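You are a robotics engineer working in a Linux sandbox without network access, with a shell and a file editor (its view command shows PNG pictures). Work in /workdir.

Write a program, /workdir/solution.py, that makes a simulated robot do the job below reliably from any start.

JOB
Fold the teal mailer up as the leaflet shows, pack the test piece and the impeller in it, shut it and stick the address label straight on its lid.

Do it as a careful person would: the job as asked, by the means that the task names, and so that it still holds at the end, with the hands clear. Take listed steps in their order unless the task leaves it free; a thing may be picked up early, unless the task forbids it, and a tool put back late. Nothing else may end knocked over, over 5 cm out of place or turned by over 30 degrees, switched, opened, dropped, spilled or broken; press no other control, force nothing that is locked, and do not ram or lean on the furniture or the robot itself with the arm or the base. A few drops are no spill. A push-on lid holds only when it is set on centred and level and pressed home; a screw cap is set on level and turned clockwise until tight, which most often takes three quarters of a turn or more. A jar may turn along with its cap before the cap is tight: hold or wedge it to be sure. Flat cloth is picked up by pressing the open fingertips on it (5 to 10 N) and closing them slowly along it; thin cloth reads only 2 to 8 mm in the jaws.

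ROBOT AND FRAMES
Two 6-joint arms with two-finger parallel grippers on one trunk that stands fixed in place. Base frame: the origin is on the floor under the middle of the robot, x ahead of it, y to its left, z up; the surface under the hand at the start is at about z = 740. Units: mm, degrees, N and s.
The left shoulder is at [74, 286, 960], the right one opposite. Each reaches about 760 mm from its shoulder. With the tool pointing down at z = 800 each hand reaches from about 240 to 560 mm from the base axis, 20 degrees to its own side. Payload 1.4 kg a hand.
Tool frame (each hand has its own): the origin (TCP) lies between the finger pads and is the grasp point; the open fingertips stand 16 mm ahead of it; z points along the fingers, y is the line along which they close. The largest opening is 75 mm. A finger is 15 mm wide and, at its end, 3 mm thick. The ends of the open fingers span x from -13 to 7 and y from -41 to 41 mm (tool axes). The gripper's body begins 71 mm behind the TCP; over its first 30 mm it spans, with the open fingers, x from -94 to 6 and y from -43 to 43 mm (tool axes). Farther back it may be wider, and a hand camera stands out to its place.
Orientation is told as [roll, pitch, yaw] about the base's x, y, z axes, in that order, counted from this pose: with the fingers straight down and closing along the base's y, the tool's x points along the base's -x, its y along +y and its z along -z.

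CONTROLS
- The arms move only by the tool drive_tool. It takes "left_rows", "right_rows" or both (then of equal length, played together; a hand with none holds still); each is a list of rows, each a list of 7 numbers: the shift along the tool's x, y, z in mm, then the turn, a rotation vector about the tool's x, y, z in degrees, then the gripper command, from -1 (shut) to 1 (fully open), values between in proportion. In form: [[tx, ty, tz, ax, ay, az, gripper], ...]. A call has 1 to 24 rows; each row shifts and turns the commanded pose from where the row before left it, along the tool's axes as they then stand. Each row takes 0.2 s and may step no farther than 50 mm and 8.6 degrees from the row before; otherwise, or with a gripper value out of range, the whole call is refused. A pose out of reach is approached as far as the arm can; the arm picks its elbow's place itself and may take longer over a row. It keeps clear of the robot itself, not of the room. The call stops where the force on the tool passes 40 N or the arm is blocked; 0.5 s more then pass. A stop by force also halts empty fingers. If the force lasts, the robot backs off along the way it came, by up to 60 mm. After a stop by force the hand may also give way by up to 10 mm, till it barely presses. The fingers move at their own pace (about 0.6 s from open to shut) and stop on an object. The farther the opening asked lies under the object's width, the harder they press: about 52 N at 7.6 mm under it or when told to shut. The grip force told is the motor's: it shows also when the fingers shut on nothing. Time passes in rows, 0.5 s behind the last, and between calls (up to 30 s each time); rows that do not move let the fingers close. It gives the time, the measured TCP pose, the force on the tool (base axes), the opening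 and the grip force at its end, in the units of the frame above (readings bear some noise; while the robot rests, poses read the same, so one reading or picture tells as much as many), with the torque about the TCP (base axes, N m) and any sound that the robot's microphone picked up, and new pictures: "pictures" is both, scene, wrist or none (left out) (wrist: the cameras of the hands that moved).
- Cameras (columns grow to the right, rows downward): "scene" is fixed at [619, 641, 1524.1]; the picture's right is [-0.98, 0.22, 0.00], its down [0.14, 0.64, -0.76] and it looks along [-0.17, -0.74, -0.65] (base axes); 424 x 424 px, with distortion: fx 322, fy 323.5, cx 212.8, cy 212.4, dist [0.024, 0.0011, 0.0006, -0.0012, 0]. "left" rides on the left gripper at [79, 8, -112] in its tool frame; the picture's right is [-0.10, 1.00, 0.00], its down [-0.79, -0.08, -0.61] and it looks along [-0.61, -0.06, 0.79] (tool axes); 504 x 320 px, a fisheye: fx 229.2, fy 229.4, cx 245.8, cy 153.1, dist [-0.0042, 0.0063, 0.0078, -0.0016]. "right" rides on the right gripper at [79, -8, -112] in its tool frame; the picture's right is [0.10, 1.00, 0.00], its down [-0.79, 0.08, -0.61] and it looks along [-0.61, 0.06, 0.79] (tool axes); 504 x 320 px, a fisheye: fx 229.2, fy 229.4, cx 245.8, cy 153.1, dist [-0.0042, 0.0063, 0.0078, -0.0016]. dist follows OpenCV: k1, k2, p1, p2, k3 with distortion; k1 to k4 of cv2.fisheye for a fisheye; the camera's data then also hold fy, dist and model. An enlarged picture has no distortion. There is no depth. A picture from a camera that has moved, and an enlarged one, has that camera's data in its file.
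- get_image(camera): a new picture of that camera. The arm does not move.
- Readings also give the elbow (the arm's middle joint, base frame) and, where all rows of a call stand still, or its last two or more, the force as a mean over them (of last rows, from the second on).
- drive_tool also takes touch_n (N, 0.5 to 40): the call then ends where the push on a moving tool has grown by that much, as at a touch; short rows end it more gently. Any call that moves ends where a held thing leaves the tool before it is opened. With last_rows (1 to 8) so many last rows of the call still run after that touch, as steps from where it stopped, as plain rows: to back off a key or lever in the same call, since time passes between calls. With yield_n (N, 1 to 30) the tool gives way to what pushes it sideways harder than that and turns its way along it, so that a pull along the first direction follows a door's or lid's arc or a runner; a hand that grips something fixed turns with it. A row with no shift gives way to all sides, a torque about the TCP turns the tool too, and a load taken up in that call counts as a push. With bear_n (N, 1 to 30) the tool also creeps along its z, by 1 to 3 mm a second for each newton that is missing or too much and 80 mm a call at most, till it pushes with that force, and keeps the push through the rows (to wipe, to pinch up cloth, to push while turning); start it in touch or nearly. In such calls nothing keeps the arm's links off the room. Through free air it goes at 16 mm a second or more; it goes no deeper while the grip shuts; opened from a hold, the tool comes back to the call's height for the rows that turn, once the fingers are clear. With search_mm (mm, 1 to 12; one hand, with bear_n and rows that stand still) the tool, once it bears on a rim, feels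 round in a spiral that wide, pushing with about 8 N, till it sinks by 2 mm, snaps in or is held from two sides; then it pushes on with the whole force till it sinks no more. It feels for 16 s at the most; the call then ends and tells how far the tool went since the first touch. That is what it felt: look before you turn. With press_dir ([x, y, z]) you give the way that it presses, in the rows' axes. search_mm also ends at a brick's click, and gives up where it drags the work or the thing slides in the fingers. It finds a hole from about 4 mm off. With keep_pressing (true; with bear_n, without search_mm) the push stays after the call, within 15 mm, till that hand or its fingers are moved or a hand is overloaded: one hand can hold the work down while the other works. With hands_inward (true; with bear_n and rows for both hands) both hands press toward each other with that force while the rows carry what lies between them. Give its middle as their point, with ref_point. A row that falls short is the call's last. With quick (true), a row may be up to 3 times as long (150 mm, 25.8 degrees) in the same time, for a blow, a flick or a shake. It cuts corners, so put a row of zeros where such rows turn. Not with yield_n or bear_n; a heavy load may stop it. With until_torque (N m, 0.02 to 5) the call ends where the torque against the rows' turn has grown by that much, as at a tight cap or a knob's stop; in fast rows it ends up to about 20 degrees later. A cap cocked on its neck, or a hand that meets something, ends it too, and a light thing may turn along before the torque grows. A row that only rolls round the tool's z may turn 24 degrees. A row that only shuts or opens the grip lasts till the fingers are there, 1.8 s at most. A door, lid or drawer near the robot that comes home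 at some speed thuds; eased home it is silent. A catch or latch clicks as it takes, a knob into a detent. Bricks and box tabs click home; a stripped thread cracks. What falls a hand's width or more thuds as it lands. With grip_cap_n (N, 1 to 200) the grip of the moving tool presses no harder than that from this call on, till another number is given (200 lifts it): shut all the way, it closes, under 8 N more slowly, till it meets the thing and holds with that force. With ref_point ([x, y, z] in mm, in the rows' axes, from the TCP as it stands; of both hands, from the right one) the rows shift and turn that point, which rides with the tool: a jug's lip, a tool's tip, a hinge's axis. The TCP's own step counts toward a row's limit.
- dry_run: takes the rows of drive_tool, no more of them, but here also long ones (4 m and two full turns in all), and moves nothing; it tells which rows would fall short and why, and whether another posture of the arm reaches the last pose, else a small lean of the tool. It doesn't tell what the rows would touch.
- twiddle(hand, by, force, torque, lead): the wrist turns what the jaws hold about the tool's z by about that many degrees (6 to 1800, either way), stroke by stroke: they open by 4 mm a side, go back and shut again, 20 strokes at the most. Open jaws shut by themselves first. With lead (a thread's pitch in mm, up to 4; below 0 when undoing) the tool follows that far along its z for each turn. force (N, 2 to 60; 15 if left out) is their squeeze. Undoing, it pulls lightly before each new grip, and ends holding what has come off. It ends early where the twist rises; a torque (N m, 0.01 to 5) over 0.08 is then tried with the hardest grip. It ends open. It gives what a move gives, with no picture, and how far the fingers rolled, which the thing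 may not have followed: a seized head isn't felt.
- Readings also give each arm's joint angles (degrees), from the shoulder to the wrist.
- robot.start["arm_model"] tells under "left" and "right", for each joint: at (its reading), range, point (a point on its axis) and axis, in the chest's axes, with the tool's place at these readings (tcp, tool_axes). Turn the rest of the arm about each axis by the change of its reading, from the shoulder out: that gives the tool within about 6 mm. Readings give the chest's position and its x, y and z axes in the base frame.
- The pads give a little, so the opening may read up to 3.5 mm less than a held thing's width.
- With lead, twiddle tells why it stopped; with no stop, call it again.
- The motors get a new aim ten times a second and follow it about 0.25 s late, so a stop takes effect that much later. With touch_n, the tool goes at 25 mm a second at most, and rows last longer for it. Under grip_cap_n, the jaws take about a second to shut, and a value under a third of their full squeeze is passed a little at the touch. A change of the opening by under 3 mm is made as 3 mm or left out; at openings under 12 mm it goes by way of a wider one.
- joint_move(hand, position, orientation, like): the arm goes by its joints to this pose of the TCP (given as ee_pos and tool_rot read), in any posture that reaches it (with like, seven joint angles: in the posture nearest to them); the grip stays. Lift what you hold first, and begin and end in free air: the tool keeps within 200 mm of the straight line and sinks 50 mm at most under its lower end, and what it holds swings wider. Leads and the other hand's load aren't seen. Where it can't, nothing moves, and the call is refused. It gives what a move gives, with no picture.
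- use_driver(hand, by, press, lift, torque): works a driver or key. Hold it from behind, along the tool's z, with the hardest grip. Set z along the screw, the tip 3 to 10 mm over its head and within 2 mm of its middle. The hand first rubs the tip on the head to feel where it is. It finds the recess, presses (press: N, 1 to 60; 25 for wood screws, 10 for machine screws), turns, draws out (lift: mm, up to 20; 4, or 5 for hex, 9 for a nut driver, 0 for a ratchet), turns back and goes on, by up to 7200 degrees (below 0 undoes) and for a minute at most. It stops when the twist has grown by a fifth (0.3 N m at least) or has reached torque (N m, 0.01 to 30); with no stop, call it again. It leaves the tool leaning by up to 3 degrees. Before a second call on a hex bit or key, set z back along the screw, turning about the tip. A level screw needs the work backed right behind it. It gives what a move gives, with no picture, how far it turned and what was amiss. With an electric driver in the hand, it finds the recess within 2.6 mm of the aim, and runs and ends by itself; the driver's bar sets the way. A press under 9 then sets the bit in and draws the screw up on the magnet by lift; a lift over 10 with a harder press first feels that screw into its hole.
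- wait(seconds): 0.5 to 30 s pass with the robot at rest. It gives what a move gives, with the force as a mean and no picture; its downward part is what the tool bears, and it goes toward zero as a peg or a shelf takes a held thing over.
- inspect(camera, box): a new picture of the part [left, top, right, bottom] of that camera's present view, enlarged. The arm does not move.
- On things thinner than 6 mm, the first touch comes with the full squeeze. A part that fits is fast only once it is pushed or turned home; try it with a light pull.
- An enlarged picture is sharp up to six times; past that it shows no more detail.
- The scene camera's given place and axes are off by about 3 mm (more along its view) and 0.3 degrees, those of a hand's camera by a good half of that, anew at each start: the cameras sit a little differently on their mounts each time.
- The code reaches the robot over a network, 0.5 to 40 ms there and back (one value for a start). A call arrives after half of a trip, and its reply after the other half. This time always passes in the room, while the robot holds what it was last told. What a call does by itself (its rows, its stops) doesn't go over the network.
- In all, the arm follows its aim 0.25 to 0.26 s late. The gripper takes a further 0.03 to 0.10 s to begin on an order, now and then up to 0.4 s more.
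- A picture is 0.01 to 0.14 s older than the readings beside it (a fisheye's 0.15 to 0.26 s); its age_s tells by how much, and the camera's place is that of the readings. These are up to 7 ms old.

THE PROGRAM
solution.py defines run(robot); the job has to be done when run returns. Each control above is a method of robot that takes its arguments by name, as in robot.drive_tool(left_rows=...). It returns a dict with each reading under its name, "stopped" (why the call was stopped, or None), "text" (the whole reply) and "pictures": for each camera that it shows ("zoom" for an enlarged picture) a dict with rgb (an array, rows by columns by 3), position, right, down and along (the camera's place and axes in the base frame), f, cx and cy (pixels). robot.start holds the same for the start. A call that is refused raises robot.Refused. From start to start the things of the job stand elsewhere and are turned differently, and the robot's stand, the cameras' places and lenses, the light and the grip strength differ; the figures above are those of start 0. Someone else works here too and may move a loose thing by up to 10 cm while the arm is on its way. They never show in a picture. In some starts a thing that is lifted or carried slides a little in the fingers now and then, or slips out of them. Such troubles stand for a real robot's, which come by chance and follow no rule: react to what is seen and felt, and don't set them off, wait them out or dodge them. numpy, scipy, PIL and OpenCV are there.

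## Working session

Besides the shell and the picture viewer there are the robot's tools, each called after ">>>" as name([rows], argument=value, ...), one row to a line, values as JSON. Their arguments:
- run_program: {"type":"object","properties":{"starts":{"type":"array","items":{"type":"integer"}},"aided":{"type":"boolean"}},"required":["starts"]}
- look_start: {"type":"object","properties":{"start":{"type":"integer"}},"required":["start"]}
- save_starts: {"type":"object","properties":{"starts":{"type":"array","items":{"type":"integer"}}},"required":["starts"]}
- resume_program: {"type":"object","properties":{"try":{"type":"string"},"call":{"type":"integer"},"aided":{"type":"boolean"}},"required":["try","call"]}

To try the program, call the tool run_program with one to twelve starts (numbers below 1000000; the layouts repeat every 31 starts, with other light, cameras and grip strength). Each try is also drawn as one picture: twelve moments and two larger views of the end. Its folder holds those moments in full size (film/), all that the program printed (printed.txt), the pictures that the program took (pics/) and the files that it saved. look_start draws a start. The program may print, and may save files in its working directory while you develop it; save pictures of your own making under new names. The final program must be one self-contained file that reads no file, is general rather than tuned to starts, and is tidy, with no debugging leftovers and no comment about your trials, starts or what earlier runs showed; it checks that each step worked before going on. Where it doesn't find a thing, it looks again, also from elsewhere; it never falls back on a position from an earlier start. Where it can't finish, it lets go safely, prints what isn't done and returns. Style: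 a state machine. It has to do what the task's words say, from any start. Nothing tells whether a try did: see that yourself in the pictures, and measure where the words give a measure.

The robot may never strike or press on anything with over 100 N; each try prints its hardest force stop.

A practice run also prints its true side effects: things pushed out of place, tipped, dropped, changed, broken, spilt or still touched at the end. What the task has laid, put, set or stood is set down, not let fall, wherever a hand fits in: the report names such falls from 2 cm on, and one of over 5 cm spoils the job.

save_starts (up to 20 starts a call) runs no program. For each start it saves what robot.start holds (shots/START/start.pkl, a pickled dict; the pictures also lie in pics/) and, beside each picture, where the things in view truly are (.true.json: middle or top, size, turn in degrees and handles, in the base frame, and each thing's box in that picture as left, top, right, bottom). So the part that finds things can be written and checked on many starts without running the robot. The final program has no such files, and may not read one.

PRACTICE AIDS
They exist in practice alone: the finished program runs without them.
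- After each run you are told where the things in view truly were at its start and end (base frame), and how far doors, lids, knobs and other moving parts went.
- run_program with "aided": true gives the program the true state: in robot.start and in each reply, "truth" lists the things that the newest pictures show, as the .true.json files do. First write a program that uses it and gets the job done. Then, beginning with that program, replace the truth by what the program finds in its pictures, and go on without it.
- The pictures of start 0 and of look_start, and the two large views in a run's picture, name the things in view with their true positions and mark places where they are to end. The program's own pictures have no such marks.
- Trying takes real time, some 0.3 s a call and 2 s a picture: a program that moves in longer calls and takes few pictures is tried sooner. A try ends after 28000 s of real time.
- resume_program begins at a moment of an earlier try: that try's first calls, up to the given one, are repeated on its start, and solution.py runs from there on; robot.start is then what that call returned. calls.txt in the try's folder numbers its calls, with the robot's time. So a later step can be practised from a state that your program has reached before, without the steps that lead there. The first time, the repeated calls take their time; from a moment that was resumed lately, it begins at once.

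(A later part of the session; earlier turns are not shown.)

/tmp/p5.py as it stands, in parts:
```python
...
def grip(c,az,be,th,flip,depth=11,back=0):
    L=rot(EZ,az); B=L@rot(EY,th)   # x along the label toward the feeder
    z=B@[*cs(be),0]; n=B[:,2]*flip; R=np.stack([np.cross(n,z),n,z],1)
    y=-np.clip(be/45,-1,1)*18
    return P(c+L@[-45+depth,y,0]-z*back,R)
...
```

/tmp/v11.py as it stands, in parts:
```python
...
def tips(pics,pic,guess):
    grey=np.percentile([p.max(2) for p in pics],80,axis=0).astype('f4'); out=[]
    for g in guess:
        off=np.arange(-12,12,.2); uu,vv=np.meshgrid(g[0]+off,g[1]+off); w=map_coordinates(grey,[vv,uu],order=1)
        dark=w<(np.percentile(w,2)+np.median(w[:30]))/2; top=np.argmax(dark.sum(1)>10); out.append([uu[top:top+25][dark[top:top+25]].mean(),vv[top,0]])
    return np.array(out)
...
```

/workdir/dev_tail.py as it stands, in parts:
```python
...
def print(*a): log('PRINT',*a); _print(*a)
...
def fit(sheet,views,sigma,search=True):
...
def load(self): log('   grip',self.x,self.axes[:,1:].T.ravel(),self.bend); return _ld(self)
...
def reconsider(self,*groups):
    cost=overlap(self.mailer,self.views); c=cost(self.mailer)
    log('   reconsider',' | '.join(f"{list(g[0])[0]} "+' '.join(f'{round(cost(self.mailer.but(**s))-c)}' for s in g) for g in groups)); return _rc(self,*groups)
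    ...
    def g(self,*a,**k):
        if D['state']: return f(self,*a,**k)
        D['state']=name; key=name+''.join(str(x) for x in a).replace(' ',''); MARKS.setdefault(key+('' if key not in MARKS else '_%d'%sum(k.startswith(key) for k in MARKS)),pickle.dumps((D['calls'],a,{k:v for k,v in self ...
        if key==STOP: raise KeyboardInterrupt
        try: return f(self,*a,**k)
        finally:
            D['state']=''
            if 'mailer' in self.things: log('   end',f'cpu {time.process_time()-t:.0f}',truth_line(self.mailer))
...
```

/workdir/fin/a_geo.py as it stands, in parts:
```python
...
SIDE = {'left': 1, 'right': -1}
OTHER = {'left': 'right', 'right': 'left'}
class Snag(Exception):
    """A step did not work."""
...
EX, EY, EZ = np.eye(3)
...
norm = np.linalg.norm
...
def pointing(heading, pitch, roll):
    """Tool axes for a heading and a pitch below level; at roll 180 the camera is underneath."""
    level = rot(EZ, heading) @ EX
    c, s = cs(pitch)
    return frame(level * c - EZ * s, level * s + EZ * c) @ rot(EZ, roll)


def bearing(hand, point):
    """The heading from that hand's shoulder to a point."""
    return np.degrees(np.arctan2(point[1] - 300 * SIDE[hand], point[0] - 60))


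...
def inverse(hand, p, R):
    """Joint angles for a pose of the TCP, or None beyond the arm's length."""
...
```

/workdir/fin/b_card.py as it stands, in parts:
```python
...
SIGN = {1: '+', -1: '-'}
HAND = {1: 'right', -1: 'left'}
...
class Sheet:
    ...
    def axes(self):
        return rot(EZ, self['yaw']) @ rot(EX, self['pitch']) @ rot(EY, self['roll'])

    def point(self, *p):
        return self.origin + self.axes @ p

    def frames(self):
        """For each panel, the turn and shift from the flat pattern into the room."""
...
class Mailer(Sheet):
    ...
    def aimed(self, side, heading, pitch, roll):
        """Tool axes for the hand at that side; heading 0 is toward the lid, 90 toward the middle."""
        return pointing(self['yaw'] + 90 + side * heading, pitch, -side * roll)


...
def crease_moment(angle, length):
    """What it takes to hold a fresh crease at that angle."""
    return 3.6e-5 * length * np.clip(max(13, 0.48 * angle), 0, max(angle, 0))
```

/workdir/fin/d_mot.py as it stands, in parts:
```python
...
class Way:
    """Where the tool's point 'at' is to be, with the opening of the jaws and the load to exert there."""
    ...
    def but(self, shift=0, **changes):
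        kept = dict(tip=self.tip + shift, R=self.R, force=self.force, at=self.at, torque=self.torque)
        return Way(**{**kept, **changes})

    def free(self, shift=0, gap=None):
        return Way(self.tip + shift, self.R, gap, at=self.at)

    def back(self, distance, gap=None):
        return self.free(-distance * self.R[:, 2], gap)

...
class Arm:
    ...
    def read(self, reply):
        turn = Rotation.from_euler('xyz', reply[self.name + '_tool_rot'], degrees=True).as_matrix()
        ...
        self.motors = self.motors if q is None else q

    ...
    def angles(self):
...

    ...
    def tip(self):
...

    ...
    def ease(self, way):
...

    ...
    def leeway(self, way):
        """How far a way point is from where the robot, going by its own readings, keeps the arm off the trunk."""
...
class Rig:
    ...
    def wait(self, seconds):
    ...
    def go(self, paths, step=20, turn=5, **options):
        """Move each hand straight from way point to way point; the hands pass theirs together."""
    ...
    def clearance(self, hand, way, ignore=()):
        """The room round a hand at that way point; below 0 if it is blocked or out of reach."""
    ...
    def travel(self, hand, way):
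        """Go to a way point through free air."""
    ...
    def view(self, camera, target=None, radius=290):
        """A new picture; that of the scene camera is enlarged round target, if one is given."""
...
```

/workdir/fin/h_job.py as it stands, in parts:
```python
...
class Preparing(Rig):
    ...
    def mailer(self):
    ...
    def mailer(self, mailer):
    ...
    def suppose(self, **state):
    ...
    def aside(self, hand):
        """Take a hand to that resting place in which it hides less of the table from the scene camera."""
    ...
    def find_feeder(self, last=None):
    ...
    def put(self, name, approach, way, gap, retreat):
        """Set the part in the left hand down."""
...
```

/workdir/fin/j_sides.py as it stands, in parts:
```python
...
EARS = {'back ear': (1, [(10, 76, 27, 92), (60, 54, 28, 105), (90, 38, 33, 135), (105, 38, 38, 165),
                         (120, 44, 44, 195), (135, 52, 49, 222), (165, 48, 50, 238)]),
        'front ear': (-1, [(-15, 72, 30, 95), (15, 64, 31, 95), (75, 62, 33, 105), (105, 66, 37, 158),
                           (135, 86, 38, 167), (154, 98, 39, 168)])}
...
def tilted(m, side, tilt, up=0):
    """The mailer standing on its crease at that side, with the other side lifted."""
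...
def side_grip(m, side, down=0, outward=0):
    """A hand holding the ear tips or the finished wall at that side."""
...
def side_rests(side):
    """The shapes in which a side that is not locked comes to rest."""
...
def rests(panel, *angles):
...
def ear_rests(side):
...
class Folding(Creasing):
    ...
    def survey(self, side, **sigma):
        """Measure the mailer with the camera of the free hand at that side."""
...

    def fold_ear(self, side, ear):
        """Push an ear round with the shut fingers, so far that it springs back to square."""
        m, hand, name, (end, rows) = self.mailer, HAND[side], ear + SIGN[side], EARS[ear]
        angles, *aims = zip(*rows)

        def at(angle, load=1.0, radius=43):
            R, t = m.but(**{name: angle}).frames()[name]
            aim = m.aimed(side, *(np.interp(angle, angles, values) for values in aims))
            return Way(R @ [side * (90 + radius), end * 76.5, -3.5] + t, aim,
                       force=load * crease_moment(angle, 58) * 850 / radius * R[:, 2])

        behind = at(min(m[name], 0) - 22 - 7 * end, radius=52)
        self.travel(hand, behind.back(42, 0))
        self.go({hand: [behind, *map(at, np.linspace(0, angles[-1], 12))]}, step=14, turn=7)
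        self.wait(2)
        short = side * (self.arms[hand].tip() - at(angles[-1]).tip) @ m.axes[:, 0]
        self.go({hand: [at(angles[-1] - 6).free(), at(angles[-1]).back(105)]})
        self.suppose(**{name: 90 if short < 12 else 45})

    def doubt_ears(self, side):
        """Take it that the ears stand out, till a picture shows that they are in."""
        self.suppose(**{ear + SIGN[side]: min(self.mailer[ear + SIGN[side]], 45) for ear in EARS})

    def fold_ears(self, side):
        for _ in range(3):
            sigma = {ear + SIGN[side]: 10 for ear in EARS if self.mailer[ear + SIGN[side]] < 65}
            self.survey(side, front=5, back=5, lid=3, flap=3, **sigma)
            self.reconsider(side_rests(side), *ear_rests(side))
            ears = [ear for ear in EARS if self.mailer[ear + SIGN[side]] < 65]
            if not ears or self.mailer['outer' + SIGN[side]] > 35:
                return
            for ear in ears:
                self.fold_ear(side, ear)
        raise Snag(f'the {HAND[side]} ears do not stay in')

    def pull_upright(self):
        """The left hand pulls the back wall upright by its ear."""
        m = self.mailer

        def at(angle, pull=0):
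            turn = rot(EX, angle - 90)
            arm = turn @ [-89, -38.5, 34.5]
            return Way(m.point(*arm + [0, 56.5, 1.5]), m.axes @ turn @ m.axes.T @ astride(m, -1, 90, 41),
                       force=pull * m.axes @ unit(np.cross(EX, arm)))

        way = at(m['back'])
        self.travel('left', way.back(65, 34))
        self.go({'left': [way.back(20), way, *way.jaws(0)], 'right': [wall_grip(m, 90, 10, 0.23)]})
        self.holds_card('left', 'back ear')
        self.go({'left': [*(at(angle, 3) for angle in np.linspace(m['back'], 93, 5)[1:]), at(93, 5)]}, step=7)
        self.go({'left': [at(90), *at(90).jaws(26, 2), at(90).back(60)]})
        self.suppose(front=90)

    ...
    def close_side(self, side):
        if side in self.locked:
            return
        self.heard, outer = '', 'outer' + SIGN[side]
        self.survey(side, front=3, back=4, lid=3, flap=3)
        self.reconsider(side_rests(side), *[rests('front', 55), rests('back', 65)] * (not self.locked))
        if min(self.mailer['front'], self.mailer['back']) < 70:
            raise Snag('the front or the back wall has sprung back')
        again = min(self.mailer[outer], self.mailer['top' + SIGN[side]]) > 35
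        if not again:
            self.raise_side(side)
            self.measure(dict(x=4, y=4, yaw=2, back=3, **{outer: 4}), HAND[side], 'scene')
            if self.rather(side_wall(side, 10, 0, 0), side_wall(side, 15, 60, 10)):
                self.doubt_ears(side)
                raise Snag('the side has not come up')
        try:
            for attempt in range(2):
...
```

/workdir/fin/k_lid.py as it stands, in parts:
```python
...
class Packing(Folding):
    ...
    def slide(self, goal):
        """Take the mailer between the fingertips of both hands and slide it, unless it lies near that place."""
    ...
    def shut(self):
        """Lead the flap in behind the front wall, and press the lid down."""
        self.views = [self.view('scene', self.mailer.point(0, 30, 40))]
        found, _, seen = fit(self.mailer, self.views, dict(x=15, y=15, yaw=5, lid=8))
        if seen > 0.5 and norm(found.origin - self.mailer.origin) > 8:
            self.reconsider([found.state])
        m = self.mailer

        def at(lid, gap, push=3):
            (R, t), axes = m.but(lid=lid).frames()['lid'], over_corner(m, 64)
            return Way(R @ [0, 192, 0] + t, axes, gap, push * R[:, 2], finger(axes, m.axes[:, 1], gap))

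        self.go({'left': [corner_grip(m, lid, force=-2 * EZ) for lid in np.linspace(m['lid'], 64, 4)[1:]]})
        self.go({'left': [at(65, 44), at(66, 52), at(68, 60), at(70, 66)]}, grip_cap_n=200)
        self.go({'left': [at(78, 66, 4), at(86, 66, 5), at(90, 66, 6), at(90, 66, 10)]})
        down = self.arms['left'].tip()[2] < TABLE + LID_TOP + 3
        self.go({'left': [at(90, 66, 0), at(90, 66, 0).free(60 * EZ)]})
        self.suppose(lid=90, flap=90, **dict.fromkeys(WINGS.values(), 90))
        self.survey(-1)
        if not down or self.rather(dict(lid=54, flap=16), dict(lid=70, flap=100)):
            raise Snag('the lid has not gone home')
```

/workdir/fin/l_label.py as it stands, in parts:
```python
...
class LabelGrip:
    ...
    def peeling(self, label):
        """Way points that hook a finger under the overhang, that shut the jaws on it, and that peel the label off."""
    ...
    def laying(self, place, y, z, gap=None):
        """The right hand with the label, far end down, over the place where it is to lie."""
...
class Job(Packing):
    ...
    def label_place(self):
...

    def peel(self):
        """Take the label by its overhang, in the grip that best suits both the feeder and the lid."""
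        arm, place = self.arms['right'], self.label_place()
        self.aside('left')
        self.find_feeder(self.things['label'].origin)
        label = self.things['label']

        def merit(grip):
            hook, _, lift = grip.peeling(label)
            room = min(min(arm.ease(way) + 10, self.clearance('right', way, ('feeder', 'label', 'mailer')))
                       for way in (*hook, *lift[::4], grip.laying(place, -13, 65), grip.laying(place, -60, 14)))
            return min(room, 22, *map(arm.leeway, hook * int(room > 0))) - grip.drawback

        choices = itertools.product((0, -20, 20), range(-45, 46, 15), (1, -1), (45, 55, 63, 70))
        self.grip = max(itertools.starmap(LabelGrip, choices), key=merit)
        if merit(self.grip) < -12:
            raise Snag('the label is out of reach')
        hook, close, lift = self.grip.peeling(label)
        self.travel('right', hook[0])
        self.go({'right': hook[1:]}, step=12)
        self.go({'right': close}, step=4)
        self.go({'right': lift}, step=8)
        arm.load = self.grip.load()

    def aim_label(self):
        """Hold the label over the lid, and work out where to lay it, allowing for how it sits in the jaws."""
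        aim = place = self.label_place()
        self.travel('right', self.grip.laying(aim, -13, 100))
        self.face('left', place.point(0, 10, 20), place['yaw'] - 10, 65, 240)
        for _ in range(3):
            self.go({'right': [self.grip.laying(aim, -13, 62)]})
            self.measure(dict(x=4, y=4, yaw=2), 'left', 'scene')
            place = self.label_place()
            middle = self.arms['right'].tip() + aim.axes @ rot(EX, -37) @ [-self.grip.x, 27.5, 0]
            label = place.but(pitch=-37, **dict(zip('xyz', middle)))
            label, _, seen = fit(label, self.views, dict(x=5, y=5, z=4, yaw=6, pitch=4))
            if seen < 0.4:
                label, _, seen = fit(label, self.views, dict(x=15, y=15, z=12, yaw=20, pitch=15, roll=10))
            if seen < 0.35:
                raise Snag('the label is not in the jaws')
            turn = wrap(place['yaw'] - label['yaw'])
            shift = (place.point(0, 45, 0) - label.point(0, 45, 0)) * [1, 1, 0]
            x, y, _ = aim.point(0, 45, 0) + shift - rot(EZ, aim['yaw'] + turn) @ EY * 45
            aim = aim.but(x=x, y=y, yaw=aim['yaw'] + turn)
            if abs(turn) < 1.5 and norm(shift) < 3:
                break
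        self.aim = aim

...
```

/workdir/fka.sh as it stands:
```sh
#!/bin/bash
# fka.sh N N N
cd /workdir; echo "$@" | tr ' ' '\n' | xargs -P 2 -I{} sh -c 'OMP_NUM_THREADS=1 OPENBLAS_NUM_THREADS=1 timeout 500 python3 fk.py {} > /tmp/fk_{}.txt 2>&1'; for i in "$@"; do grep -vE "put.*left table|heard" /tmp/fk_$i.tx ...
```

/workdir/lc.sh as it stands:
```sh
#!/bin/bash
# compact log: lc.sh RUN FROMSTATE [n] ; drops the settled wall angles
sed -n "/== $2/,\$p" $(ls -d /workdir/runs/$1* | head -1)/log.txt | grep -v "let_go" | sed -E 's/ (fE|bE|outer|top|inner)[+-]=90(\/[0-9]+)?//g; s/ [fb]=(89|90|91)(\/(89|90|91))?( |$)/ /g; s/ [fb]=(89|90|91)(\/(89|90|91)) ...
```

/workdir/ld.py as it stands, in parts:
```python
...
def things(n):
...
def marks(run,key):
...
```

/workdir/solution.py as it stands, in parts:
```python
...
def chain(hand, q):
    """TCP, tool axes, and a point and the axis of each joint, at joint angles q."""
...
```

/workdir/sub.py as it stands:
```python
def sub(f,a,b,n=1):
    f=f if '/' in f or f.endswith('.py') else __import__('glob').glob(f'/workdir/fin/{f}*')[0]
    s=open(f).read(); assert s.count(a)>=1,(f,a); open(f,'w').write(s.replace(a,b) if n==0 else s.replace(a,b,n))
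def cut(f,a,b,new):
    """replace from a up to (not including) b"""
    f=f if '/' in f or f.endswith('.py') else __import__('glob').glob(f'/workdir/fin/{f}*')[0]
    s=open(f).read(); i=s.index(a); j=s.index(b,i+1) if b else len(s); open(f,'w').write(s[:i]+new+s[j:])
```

View /workdir/pics/m.png

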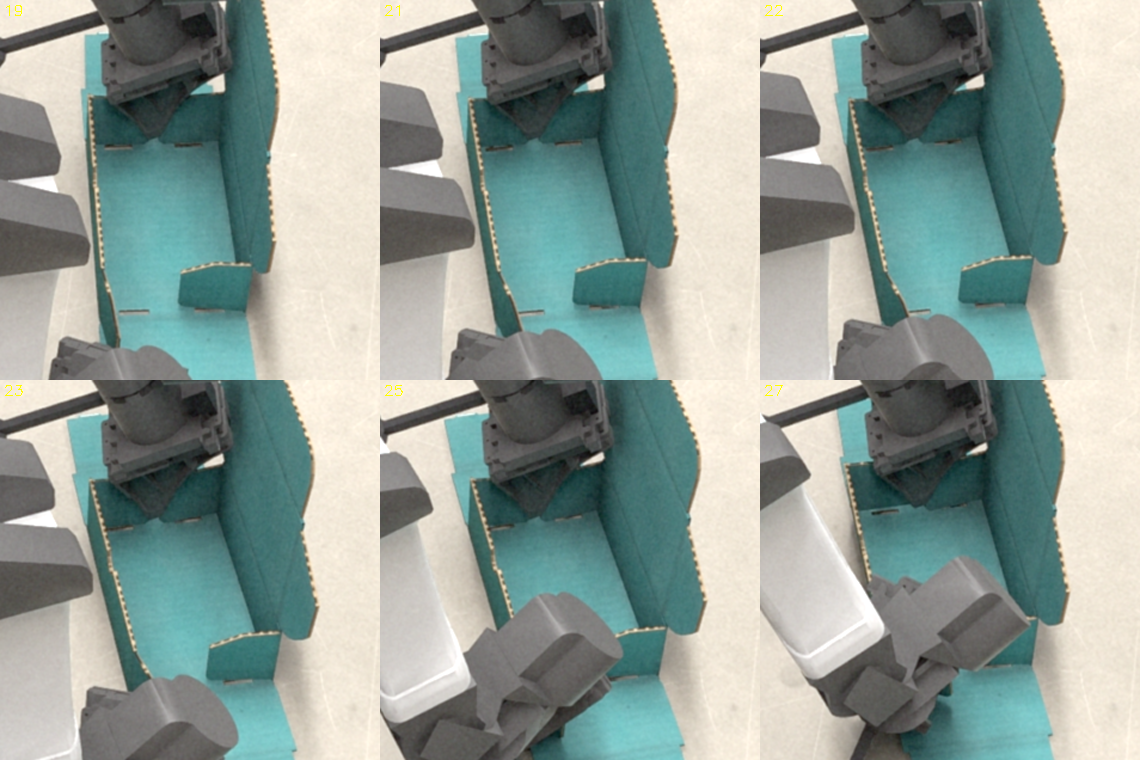

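```bash
cd /workdir && python3 - <<'E'
exec(open('sub.py').read())
cut('j_sides','    def fold_ear(self, side, ear):','    def doubt_ears','''    def fold_ear(self, side, ear):
        """Push an ear round with the shut fingers, so far that it springs back to square."""
        hand, name, (end, rows) = HAND[side], ear + SIGN[side], EARS[ear]
        angles, *aims = zip(*rows)

        def at(angle, radius=43):
            R, t = self.mailer.but(**{name: angle}).frames()[name]
            aim = self.mailer.aimed(side, *(np.interp(angle, angles, values) for values in aims))
            return Way(R @ [side * (90 + radius), end * 76.5, -3.5] + t, aim,
                       force=crease_moment(angle, 58) * 850 / radius * R[:, 2])

        sweep = np.linspace(0, angles[-1], 12)
        behind = at(min(self.mailer[name], 0) - 22 - 7 * end, radius=52)
        self.travel(hand, behind.back(42, 0))
        self.go({hand: [behind, *map(at, sweep[:5])]}, step=14, turn=7)
        for _ in range(3):
            if not self.follow():
                break
            self.go({hand: [at(angle) for angle in sweep[2:5]]}, step=14, turn=7)
        self.go({hand: [at(angle) for angle in sweep[5:]]}, step=14, turn=7)
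        self.wait(2)
        short = side * (self.arms[hand].tip() - at(angles[-1]).tip) @ self.mailer.axes[:, 0]
        self.go({hand: [at(angles[-1] - 6).free(), at(angles[-1]).back(105)]})
        self.suppose(**{name: 90 if short < 12 else 45})

    def follow(self, **sigma):
        """Look whether the mailer has slid under the hands; if so, go on from where it is now."""
        before, self.views = self.mailer, [self.view('scene', self.mailer.point(0, 30, 40))]
        found, _, seen = fit(before, self.views, dict(x=12, y=12, yaw=6, **sigma))
        if seen > 0.5 and max(norm(found.point(x, 0, 0) - before.point(x, 0, 0)) for x in (-90, 90)) > 10:
            self.reconsider([found.state])
        return self.mailer is not before

''')
sub('j_sides','''            for ear in ears:
                self.fold_ear(side, ear)
''','''            if side > 0:
                self.brace()
            for ear in ears:
                self.fold_ear(side, ear)
''')
sub('j_sides','''    def fold_ears(self, side):
''','''    def brace(self):
        """The left hand leans its grip on the ears over, so that the right side bears on the table and does not slide."""
        m = self.mailer
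        self.go({'left': [side_grip(tilted(m, -1, -5), -1, 8).but(torque=0.35 * m.axes[:, 1])]})

    def fold_ears(self, side):
''')
sub('k_lid','''        self.views = [self.view('scene', self.mailer.point(0, 30, 40))]
        found, _, seen = fit(self.mailer, self.views, dict(x=15, y=15, yaw=5, lid=8))
        if seen > 0.5 and norm(found.origin - self.mailer.origin) > 8:
            self.reconsider([found.state])
''','''        self.follow(lid=8)
''')
E
python3 mk.py stop=close_side1 106_start164:fold_ears1 inject=T70,Pfold_ear,Pbrace; for d in runs/106* runs/105*; do echo -n "${d##*start}: "; sed -n '/== fold_ears1/,/== close_side1/p' $d/log.txt | grep -m2 "fit" | grep -o "box [0-9,-]*" | tr '\n' ' ';  sed -n '/== shut/,/== turn/p' $d/log.txt | grep -m1 "fit" | grep -o "seen [0-9.]* box [0-9,-]* tilt . err [0-9.,-]*" | tr '\n' ' '; echo; done
```

```text
resume 106_start164 call 251
2393 lines
157: box 415,53,-91 box 416,54,-91 seen 0.91 box 405,60,-94 tilt 0 err 5.1,-1.4,0.4 
159: box 421,49,-91 box 422,49,-90 seen 0.84 box 411,67,-95 tilt 0 err -3.1,0.4,0.0 
161: box 417,180,-91 box 418,182,-91 seen 0.74 box 401,141,-94 tilt 0 err 2.0,0.3,0.0 
162: box 414,133,-92 box 415,133,-93 seen 0.97 box 401,87,-95 tilt 0 err 9.9,1.2,0.2 
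164: box 419,53,-91 box 434,67,-83 
170: box 419,53,-91 box 421,54,-90 seen 0.89 box 413,70,-95 tilt 0 err 3.2,-1.2,0.0 
173: box 415,52,-92 box 416,53,-92 seen 0.79 box 410,69,-95 tilt 0 err 3.1,-0.8,0.2 
176: box 424,46,-92 box 425,47,-91 seen 0.92 box 411,64,-96 tilt 0 err -5.0,0.5,0.6 
177: box 419,47,-90 box 419,47,-90 seen 0.56 box 410,61,-95 tilt 0 err -5.9,-0.4,0.3 
179: box 412,53,-91 box 413,53,-90 seen 0.79 box 404,67,-94 tilt 0 err 4.8,-3.1,-0.9 
182: box 421,87,-92 box 422,87,-91 seen 0.88 box 407,70,-94 tilt 0 err -2.4,-3.5,0.5 
184: box 417,117,-91 box 418,119,-90 seen 0.13 box 410,70,-94 tilt 0 err -1.1,-0.6,0.5 
109: box 421,41,-91 box 421,42,-91 seen 0.83 box 405,68,-95 tilt 0 err -3.7,0.9,0.1 
110: box 423,65,-92 box 423,68,-92 seen 0.64 box 410,67,-95 tilt 0 err -2.8,2.3,0.2 
111: box 416,54,-92 box 432,64,-85 
112: box 422,53,-92 box 423,54,-91 seen 0.90 box 407,69,-93 tilt 0 err 0.4,-3.6,0.1 
113: box 427,51,-91 box 428,53,-91 
116: box 425,51,-92 box 425,53,-91 seen 0.79 box 408,66,-94 tilt 0 err 0.4,-0.9,-0.4 
117: 
118: box 423,51,-91 box 425,52,-91 seen 0.78 box 415,71,-94 tilt 0 err -0.2,0.2,-0.2 
119: box 418,54,-91 box 418,56,-90 seen 0.75 box 411,72,-95 tilt 0 err 1.3,0.0,0.2 
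121: box 414,74,-90 box 416,74,-90 seen 0.86 box 416,71,-94 tilt 0 err 2.2,-0.3,-0.3 
123: box 421,48,-91 box 421,48,-92 seen 0.74 box 409,68,-93 tilt 0 err 0.0,1.3,-0.2 
125: box 417,55,-91 box 417,56,-90 seen 0.85 box 409,69,-94 tilt 0 err 1.1,-2.5,-0.3 
```

>>> resume_program(try="106_start164", call=251, aided=true)

```text
start 164: the program ran to its end; ended at 558 s after 30 calls; force stops 0; side effects: sp box left front ear is still touched; sp box left back ear is still touched; sp box lid is still touched; picture: runs/108_start164/film.png
truly, at the start (base frame, mm): teal mailer middle [485.0, -149.0, 741.0], turned 20.0 degrees; test piece middle [357.0, 188.0, 749.0], turned -155.0 degrees; teal mailer inside top [484.0, -146.0, 743.0], turned 20.0 degrees; impeller middle [377.0, 332.0, 749.0], turned -85.0 degrees; address label middle [248.0, -429.0, 815.0], turned -93.0 degrees; label feeder middle [286.0, -431.0, 777.0], turned -93.0 degrees; teal mailer left lid wing middle [327.0, -21.0, 741.0], turned to 0.0 degrees (shut 90.0, open 0.0); teal mailer tuck flap middle [398.0, 92.0, 741.0], turned to -0.0 degrees (shut 90.0, open 0.0); teal mailer lid middle [426.0, 15.0, 741.0], turned to -0.0 degrees (shut 90.0, open 0.0); teal mailer left back ear middle [348.0, -107.0, 741.0], turned to 0.0 degrees (shut 90.0, open 0.0); teal mailer back wall middle [455.0, -66.0, 741.0], turned to -0.0 degrees (shut 90.0, open 0.0); teal mailer right lid wing middle [525.0, 51.0, 741.0], turned to 0.0 degrees (shut 90.0, open 0.0); teal mailer left front ear middle [407.0, -270.0, 741.0], turned to -0.0 degrees (shut 90.0, open 0.0); teal mailer left inner wall middle [303.0, -216.0, 741.0], turned to 0.0 degrees (shut 90.0, open 0.0);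 teal mailer left outer wall middle [368.0, -192.0, 741.0], turned to -0.0 degrees (shut 90.0, open 0.0); teal mailer left wall top middle [335.0, -204.0, 741.0], turned to 0.0 degrees (shut 90.0, open 0.0)
truly, at the end (base frame, mm): teal mailer middle [420.0, 52.0, 741.0], turned -90.0 degrees; test piece middle [546.0, 377.0, 749.0], turned -80.0 degrees; teal mailer inside top [424.0, 52.0, 743.0], turned -90.0 degrees; impeller middle [428.0, 437.0, 749.0], turned -95.0 degrees; address label middle [248.0, -429.0, 815.0], turned -93.0 degrees; teal mailer left front ear middle [388.0, 144.0, 771.0], turned to 85.5 degrees (shut 90.0, open 0.0); teal mailer left back ear middle [451.0, 144.0, 771.0], turned to 85.9 degrees (shut 90.0, open 0.0); teal mailer left outer wall middle [419.0, 177.0, 742.0], turned to 0.1 degrees (shut 90.0, open 0.0); teal mailer left wall top middle [419.0, 212.0, 742.0], turned to 0.1 degrees (shut 90.0, open 0.0); teal mailer left inner wall middle [418.0, 246.0, 742.0], turned to -0.0 degrees (shut 90.0, open 0.0); teal mailer front wall middle [364.0, 51.0, 773.0], turned to 90.8 degrees (shut 90.0, open 0.0); teal mailer left lid wing middle [477.0, 158.0, 860.0], turned to -0.9 degrees (shut 90.0, open 0.0); teal mailer back wall middle [476.0, 52.0, 773.0], turned to 90.4 degrees (shut 90.0, open 0.0); teal mailer right lid wing middle [478.0, -53.0, 860.0], turned to 0.2 degrees (shut 90.0, open 0.0); teal mailer tuck flap middle [479.0, 52.0, 942.0], turned to -1.1 degrees (shut 90.0, open 0.0); teal mailer lid middle [477.0, 52.0, 859.0], turned to -1.4 degrees (shut 90.0, open 0.0)
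truly, parts that move: teal mailer left lid wing turns from 90 (shut) to 0 (open) degrees: 0 at the start, -0.9 to 0.1 on the way, -0.9 at the end; teal mailer tuck flap turns from 90 (shut) to 0 (open) degrees: -0 at the start, -1.2 to -0 on the way, -1.1 at the end; teal mailer lid turns from 90 (shut) to 0 (open) degrees: -0 at the start, -1.4 to -0 on the way, -1.4 at the end; teal mailer left back ear turns from 90 (shut) to 0 (open) degrees: 0 at the start, 0 to 90.3 on the way, 85.9 at the end; teal mailer back wall turns from 90 (shut) to 0 (open) degrees: -0 at the start, -0 to 90.4 on the way, 90.4 at the end; teal mailer right lid wing turns from 90 (shut) to 0 (open) degrees: 0 at the start, 0 to 0.2 on the way, 0.2 at the end; teal mailer left front ear turns from 90 (shut) to 0 (open) degrees: -0 at the start, -0 to 90.2 on the way, 85.5 at the end; teal mailer left inner wall turns from 90 (shut) to 0 (open) degrees: 0 at the start, 0 to 0 on the way, -0 at the end
```

```bash
cd /workdir; W=170 ./lc.sh 108 fold_ears1 50
```

```text
== fold_ears1
fit [0, 1] seen 0.80 box 419,53,-91 err 0.1,2.9,0.4 f=95/90 fE+=4 bE+=-26
reconsider outer+ 0 2429 6952 6403 7225 | back ear+ 64 652 1021 1125 | front ear+ 297 0 0 0
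brace:1680 l tip [-92.9 -0.1 13.3] err [-4.5 2.9 -0.4] push [-1.5 -1.7 -4.1] gap 4.3
shot 2 box 419,53,-91 err 0.1,2.9,0.4 f=95/90 fE+=4 bE+=-26
fold_ear:1654 r tip [115.9 20. 21.3] err [0.1 -1.8 -0.1] push [-1.3 -0.4 -0.3] gap 0.0
shot 3 box 418,53,-91 err 1.1,2.9,0.4 f=95 fE+=4/0 bE+=-26/65
fit [4] seen 0.77 box 418,53,-91 err 3.0,2.8,-0.8 f=95 fE+=4/0 bE+=-26/65
fold_ear:1659 r tip [46.4 52.1 34.1] err [-3.4 11.5 12.6] push [-1.1 2.6 -1.5] gap 0.0
shot 5 box 423,51,-88 err -3.9,4.9,-2.6 f=95/91 fE+=4 bE+=-26/172
fold_ear:1662 r tip [99.8 -6.4 101.6] err [-0.2 -1.8 -0.3] push [0.3 -0. 0.4] gap 0.0
shot 6 box 423,51,-88 err -3.9,4.9,-2.6 f=95/91 fE+=4/0 bE+=-26/98
fold_ear:1654 r tip [120.1 -25.9 15.8] err [1.9 -3.9 -2.8] push [-2.7 1.4 -1.5] gap 0.0
shot 7 box 423,51,-88 err -3.9,4.9,-2.6 f=95/91 fE+=4/50
fit [8] seen 0.69 box 423,51,-88 err 4.4,4.8,-2.1 f=95/91 fE+=4/50
fold_ear:1659 r tip [52.3 -42.9 19.8] err [-1.3 -11.4 0.4] push [-1.6 -1.5 -1.5] gap 0.0
shot 9 box 420,52,-89 err -0.9,3.9,-1.6 f=95/91 fE+=4/168
fold_ear:1662 r tip [136.2 -20.4 83.4] err [1.8 -0.3 -2. ] push [-0.8 -0.2 -1. ] gap 0.0
shot 10 box 420,52,-90 err -0.9,3.9,-0.6 f=95/91 fE+=4/95
fit [11, 12] seen 0.83 box 420,52,-90 err 0.5,2.0,0.4 f=93/91 
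reconsider outer+ 0 2445 7624 7298 7473 | back ear+ 1811 1171 182 0 | front ear+ 322 0 0 0
end cpu 7 box 420,52,-90 err 0.5,2.0,0.4 f=93/91 
== close_side1
```

```bash
cd /workdir && python3 - <<'E'
exec(open('sub.py').read())
sub('j_sides','''        for _ in range(3):
            if not self.follow():
                break
            self.go({hand: [at(angle) for angle in sweep[2:5]]}, step=14, turn=7)
''','''        if name == 'front ear+' and self.follow():
            self.go({hand: [at(angle) for angle in sweep[2:5]]}, step=14, turn=7)
''')
cut('j_sides','    def brace(self):','    def pull_upright','''    def check_walls(self):
        self.reconsider(rests('front', 55), rests('back', 65))
        if min(self.mailer['front'], self.mailer['back']) < 70:
            self.doubt_ears(1)
            raise Snag('the front or the back wall has sprung back')

    def fold_ears(self, side):
        """For the right ears the left hand leans its grip over, so that the mailer bears on the table and stays put."""
        for _ in range(3):
            sigma = {ear + SIGN[side]: 10 for ear in EARS if self.mailer[ear + SIGN[side]] < 65}
            self.survey(side, front=5, back=5, lid=3, flap=3, **sigma)
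            if side > 0:
                self.check_walls()
            self.reconsider(side_rests(side), *ear_rests(side))
            m, ears = self.mailer, [ear for ear in EARS if self.mailer[ear + SIGN[side]] < 65]
            if not ears or m['outer' + SIGN[side]] > 35:
                return
            if side > 0:
                self.go({'left': [side_grip(tilted(m, -1, -4), -1, 8).but(torque=0.33 * m.axes[:, 1])]})
            for ear in ears:
                self.fold_ear(side, ear)
            if side > 0:
                self.go({'left': [side_grip(self.mailer, -1, 5)]})
        raise Snag(f'the {HAND[side]} ears do not stay in')

''')
sub('j_sides','''        self.reconsider(side_rests(side), *[rests('front', 55), rests('back', 65)] * (not self.locked))
        if min(self.mailer['front'], self.mailer['back']) < 70:
            raise Snag('the front or the back wall has sprung back')
''','''        if not self.locked:
            self.check_walls()
        self.reconsider(side_rests(side))
''')
cut('l_label','    def peel(self):','    def aim_label','''    def label_grip(self):
        """The grip that best suits both the feeder and the lid, and how well it does."""
        arm, label, place = self.arms['right'], self.things['label'], self.label_place()

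        def merit(grip):
            hook, _, lift = grip.peeling(label)
            room = min(min(arm.ease(way) + 10, self.clearance('right', way, ('feeder', 'label', 'mailer')))
                       for way in (*hook, *lift[::4], grip.laying(place, -13, 65), grip.laying(place, -60, 14)))
            return min(room, 22, *(arm.leeway(way) - 4 for way in hook if room > 0)) - grip.drawback

        choices = itertools.product((0, -20, 20), range(-45, 46, 15), (1, -1), (45, 55, 63, 70))
        return max(((grip, merit(grip)) for grip in itertools.starmap(LabelGrip, choices)), key=lambda pair: pair[1])

    def draw_feeder(self):
        """Draw the feeder 3 cm away from the trunk, with the fingertips on its top."""
        spot, shift, press = self.things['label'].point(0, 72, 0), 30 * EX, -14 * EZ
        way = max((Way(spot, pointing(heading, 89, 180), 0) for heading in range(-90, 91, 15)),
                  key=lambda way: min(self.clearance('right', way.free(up * EZ, 0), ('feeder', 'label')) for up in (0, 45)))
        self.travel('right', way.free(45 * EZ, 0))
        self.tried['feeder'] += 1
        self.go({'right': [way.free(6 * EZ), way, way.but(force=press), way.but(force=press + 5 * EX),
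                           way.but(shift, force=press + 5 * EX), way.but(shift, force=press), way.but(shift),
                           way.free(shift + 45 * EZ)]}, step=6)
        self.find_feeder(self.things['label'].origin + shift)

    def peel(self):
        """Take the label by its overhang."""
        self.aside('left')
        self.find_feeder(self.things['label'].origin)
        self.grip, merit = self.label_grip()
        if merit < 4 and self.things['label']['x'] < 270 and not self.tried['feeder']:
            self.draw_feeder()
            self.grip, merit = self.label_grip()
        if merit < -16:
            raise Snag('the label is out of reach')
        hook, close, lift = self.grip.peeling(self.things['label'])
        self.travel('right', hook[0])
        self.go({'right': hook[1:]}, step=12)
        self.go({'right': close}, step=4)
        self.go({'right': lift}, step=8)
        self.arms['right'].load = self.grip.load()

''')
E
cat > t5.py <<'E'
exec(open('ld.py').read())
for run,key in (('106_start159','peel'),('106_start157','peel'),('106_start164','take'),('106_start184','peel')):
  job=marks(run,key)
  for a in job.arms.values(): a.motors=inverse(a.name,*a.reading)
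  job.suppose(x=465,y=60,yaw=-56); L=job.things['label']
  for dx in (0,20,30)[:3 if '159' in run else 1]:
    job.things['label']=L.but(x=L['x']+dx); g,m=job.label_grip(); hook=g.peeling(job.things['label'])[0]
    print(run,L.origin,dx,round(m,1),g.x,g.bend,round(g.drawback,1),[round(job.arms['right'].leeway(w)) for w in hook])
  if '159' in run:
    spot=L.point(0,72,0); print([(h,round(min(job.clearance('right',Way(spot+s,pointing(h,89,180),0).free(up*EZ,0),('feeder','label')) for up in (0,45) for s in (0,30*EX)))) for h in range(-90,91,15)])
E
python3 t5.py; python3 mk.py; python3 - <<'E'
import ast,glob
src=''.join(open(f).read() for f in sorted(glob.glob('/workdir/fin/[a-y]_*.py')))
print([(i+1,len(l)) for i,l in enumerate(src.split('\n')) if len(l)>125])
t=ast.parse(src); import re,collections
names=[n.name for n in ast.walk(t) if isinstance(n,(ast.FunctionDef,ast.ClassDef))]+[x.id for n in t.body if isinstance(n,ast.Assign) for y in n.targets for x in ast.walk(y) if isinstance(x,ast.Name)]
print([n for n in names if len(re.findall(r'\b'+n+r'\b',src))<2])
print([l for l in src.split('\n') if '#' in l and '----' not in l and len(l.split('#')[1])>40])
E
sed -n 1,32p fin/a_geo.py
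```

```text
106_start159 [ 228.3 -336.   815. ] 0 -18.4 -20 55 6.5 [9, -17, -17]
106_start159 [ 228.3 -336.   815. ] 20 -7.7 0 70 4.2 [25, -7, 2]
106_start159 [ 228.3 -336.   815. ] 30 -6.0 0 63 2.5 [31, -6, 4]
[(-90, 74), (-75, 74), (-60, 74), (-45, 74), (-30, 67), (-15, 59), (0, 59), (15, 71), (30, 74), (45, 74), (60, 74), (75, 74), (90, 74)]
106_start157 [ 281.  -429.5  815. ] 0 11.8 -20 70 10.2 [43, 38, 38]
106_start164 [ 248.1 -429.4  815. ] 0 11.8 20 70 10.2 [40, 40, 27]
106_start184 [ 311.2 -268.9  815. ] 0 15.8 0 70 6.2 [42, 43, 44]
2415 lines
[(550, 126), (1313, 127), (1607, 126), (2075, 128)]
['__getitem__']
["# The arm's bulk as capsules: link, both ends in the link's axes, radius.", '        # For each colour: an image whose steps mark its edges, and how much a pixel is of it.', '    # The barcode is darker than the address, and the table beyond it is warmer than the feeder.', "FLEX = np.array([0.15, 0.06, 0.1, 0.06, 0.075, 0.09])       # share of a joint's give that its motor misses", "GAZE = unit([-0.28, 0, 1])                                  # middle of a hand camera's free view, in tool axes", "# Spread of an arm's errors: its joints' zeros, shift and lean of its mount, shift and lean of its camera.", '            # A leaning fingertip digs in when it is pushed forward.', "# For each ear: its end of the floor, and rows of its angle with the tool's heading, pitch and roll there.", 'LABEL_SPOT = (25, 2)        # the middle of the label on the lid, as the leaflet shows it', '# After a snag both hands let go and the state is tried again, or its fallback once the mailer has been looked over.', '# A holder that still has the mailer may keep it; then the work goes on from retry.', 'PATIENCE = 1500     # seconds, after which nothing is tried again']
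"""Fold the mailer, pack it, shut it and label it.

Units are mm, degrees, N and N m. The mailer's own axes are x to its right,
y from its front wall to its lid, and z up from its underside.
"""
import collections
import contextlib
import functools
import itertools
import re

import cv2
import numpy as np
from scipy.ndimage import map_coordinates
from scipy.spatial.distance import cdist
from scipy.spatial.transform import Rotation

TABLE = 740.0
SIDE = {'left': 1, 'right': -1}
OTHER = {'left': 'right', 'right': 'left'}


class Snag(Exception):
    """A step did not work."""


# ---------------------------------------------------------------- geometry

EX, EY, EZ = np.eye(3)
NOUGHT = np.zeros(3)
norm = np.linalg.norm
```

```bash
cd /workdir && python3 - <<'E'
exec(open('sub.py').read())
sub('l_label','for way in hook if room > 0))','for way in hook if room > -30))')
sub('t5.py',"  job.suppose(x=465","  a=job.arms['left']; a.motors=np.array([-59.5,6.2,101.3,64.4,88.7,1.1]); a.command=chain('left',a.motors)[:2]\n  job.suppose(x=465")
E
python3 t5.py; python3 mk.py final; sed -n '550p;1313p;1607p;2075p' solution.py
```

```text
106_start159 [ 228.3 -336.   815. ] 0 -7.1 -20 70 11.2 [17, 9, 8]
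106_start159 [ 228.3 -336.   815. ] 20 10.8 -20 70 11.2 [37, 29, 29]
106_start159 [ 228.3 -336.   815. ] 30 13.1 -20 63 8.5 [42, 26, 26]
[(-90, 74), (-75, 74), (-60, 74), (-45, 74), (-30, 67), (-15, 59), (0, 59), (15, 71), (30, 74), (45, 74), (60, 74), (75, 74), (90, 74)]
106_start157 [ 281.  -429.5  815. ] 0 20.5 0 55 1.5 [43, 28, 37]
106_start164 [ 248.1 -429.4  815. ] 0 11.8 20 70 10.2 [40, 40, 27]
106_start184 [ 311.2 -268.9  815. ] 0 21.5 0 55 0.5 [43, 42, 44]
2265 lines
        mark = np.clip(np.maximum(-warmer / 0.04, brighter / 0.25) - 0.4, 0, 1) * (brighter > -0.55) * (warmer < 0.03) * ~teal
            for R in [pointing(10 * SIDE[hand], 89, 180), pointing(bearing(hand, tips[3]), 68, 180)][:1 + (outward.max() < 2)]:
        rooms = [min(min(self.clearance(hand, start.free(up * EZ, 0), [OTHER[hand]]), self.arms[hand].ease(end.free(up * EZ)))
        return np.array([[*[1, 0, 16] + np.array([x - self.x, y, 0]) @ self.axes, 12] for x in (-20, 20) for y in (10, 35, 62)])
```

```bash
cd /workdir && python3 - <<'E'
exec(open('sub.py').read())
sub('l_label','*(arm.leeway(way) - 4 for way in hook if room > -30))','*(3 * (arm.leeway(way) - 11) for way in hook if room > -30))')
sub('l_label','if merit < -16:','if merit < -25:')
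sub('l_label','if merit < 4 and self.things','if merit < 8 and self.things')
sub('l_label','point(0, 72, 0), 30 * EX, -14 * EZ','point(0, 72, 0), 34 * EX, -14 * EZ')
sub('l_label','Draw the feeder 3 cm away from the trunk','Draw the feeder a little way from the trunk')
sub('t5.py','(0,20,30)','(0,28,34)')
sub('c_x','''        mark = np.clip(np.maximum(-warmer / 0.04, brighter / 0.25) - 0.4, 0, 1) * (brighter > -0.55) * (warmer < 0.03) * ~teal
''','''        mark = np.clip(np.maximum(-warmer / 0.04, brighter / 0.25) - 0.4, 0, 1)
        mark *= (brighter > -0.55) & (warmer < 0.03) & ~teal
''')
sub('h_job','''            for R in [pointing(10 * SIDE[hand], 89, 180), pointing(bearing(hand, tips[3]), 68, 180)][:1 + (outward.max() < 2)]:
''','''            upright, leaning = pointing(10 * SIDE[hand], 89, 180), pointing(bearing(hand, tips[3]), 68, 180)
            for R in (upright, leaning) if outward.max() < 2 else (upright,):
''')
sub('j_sides','''        rooms = [min(min(self.clearance(hand, start.free(up * EZ, 0), [OTHER[hand]]), self.arms[hand].ease(end.free(up * EZ)))
                     for up in (25, 70)) for hand, start, end in options]
''','''        rooms = [min(min(self.clearance(hand, start.free(up * EZ, 0), [OTHER[hand]]),
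                         self.arms[hand].ease(end.free(up * EZ))) for up in (25, 70)) for hand, start, end in options]
''')
sub('l_label','''        return np.array([[*[1, 0, 16] + np.array([x - self.x, y, 0]) @ self.axes, 12] for x in (-20, 20) for y in (10, 35, 62)])
''','''        """The label in the jaws, as balls in tool axes."""
        return np.array([[*[1, 0, 16] + np.array([x - self.x, y, 0]) @ self.axes, 12]
                         for x in (-20, 20) for y in (10, 35, 62)])
''')
E
python3 t5.py; grep -h "   grip " runs/10[156]*/log.txt | sed 's/.*grip//' | sort | uniq -c | sort -rn; python3 mk.py; ./fka.sh 4 9
```

```text
106_start159 [ 228.3 -336.   815. ] 0 -19.7 -20 70 11.2 [17, 9, 8]
106_start159 [ 228.3 -336.   815. ] 28 14.8 0 70 7.2 [28, 19, 30]
106_start159 [ 228.3 -336.   815. ] 34 16.5 0 63 5.5 [30, 20, 31]
[(-90, 74), (-75, 74), (-60, 74), (-45, 74), (-30, 67), (-15, 59), (0, 59), (15, 71), (30, 74), (45, 74), (60, 74), (75, 74), (90, 74)]
106_start157 [ 281.  -429.5  815. ] 0 20.5 0 55 1.5 [43, 28, 37]
106_start164 [ 248.1 -429.4  815. ] 0 15.5 20 55 6.5 [40, 39, 21]
106_start184 [ 311.2 -268.9  815. ] 0 21.5 0 55 0.5 [43, 42, 44]
     19  0 [ 0. -0.  1.  0.  1.  0.] 55
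      6  0 [ 0.  0. -1.  0.  1.  0.] 55
      1  0 [ 0.   0.  -1.   0.5  0.9  0. ] 55
      1  -20 [ 0.   0.  -1.   0.7  0.7  0. ] 70
2419 lines
--- 4 robot 558 cpu 55 calls 213
[183 469s]   ! peel 2130 right feeder 6
[184 472s]   ! peel 2131 right feeder -8
[186 478s]   ! peel 2132 right feeder 3
[187 481s]    grip -20 [ 0.   0.  -1.   0.7  0.7  0. ] 70
[190 490s]   ! stick 2170 arms 8
--- 9 robot 587 cpu 58 calls 219
[190 501s]   ! peel 2131 right feeder -3
[191 505s]   ! peel 2132 right feeder 7
[192 509s]    grip 20 [ 0.   0.   1.  -0.5  0.9  0. ] 55
[196 520s]   ! stick 2170 arms 8
```

```bash
cd /workdir && grep -c . /tmp/fk_4.txt; python3 mk.py final && python3 -c "
import ast;ast.parse(open('solution.py').read())" && grep -n "truth\|open(\|pickle" solution.py; cp solution.py sol_B.py; cp -r fin fin_B
```

```text
223
2269 lines
```

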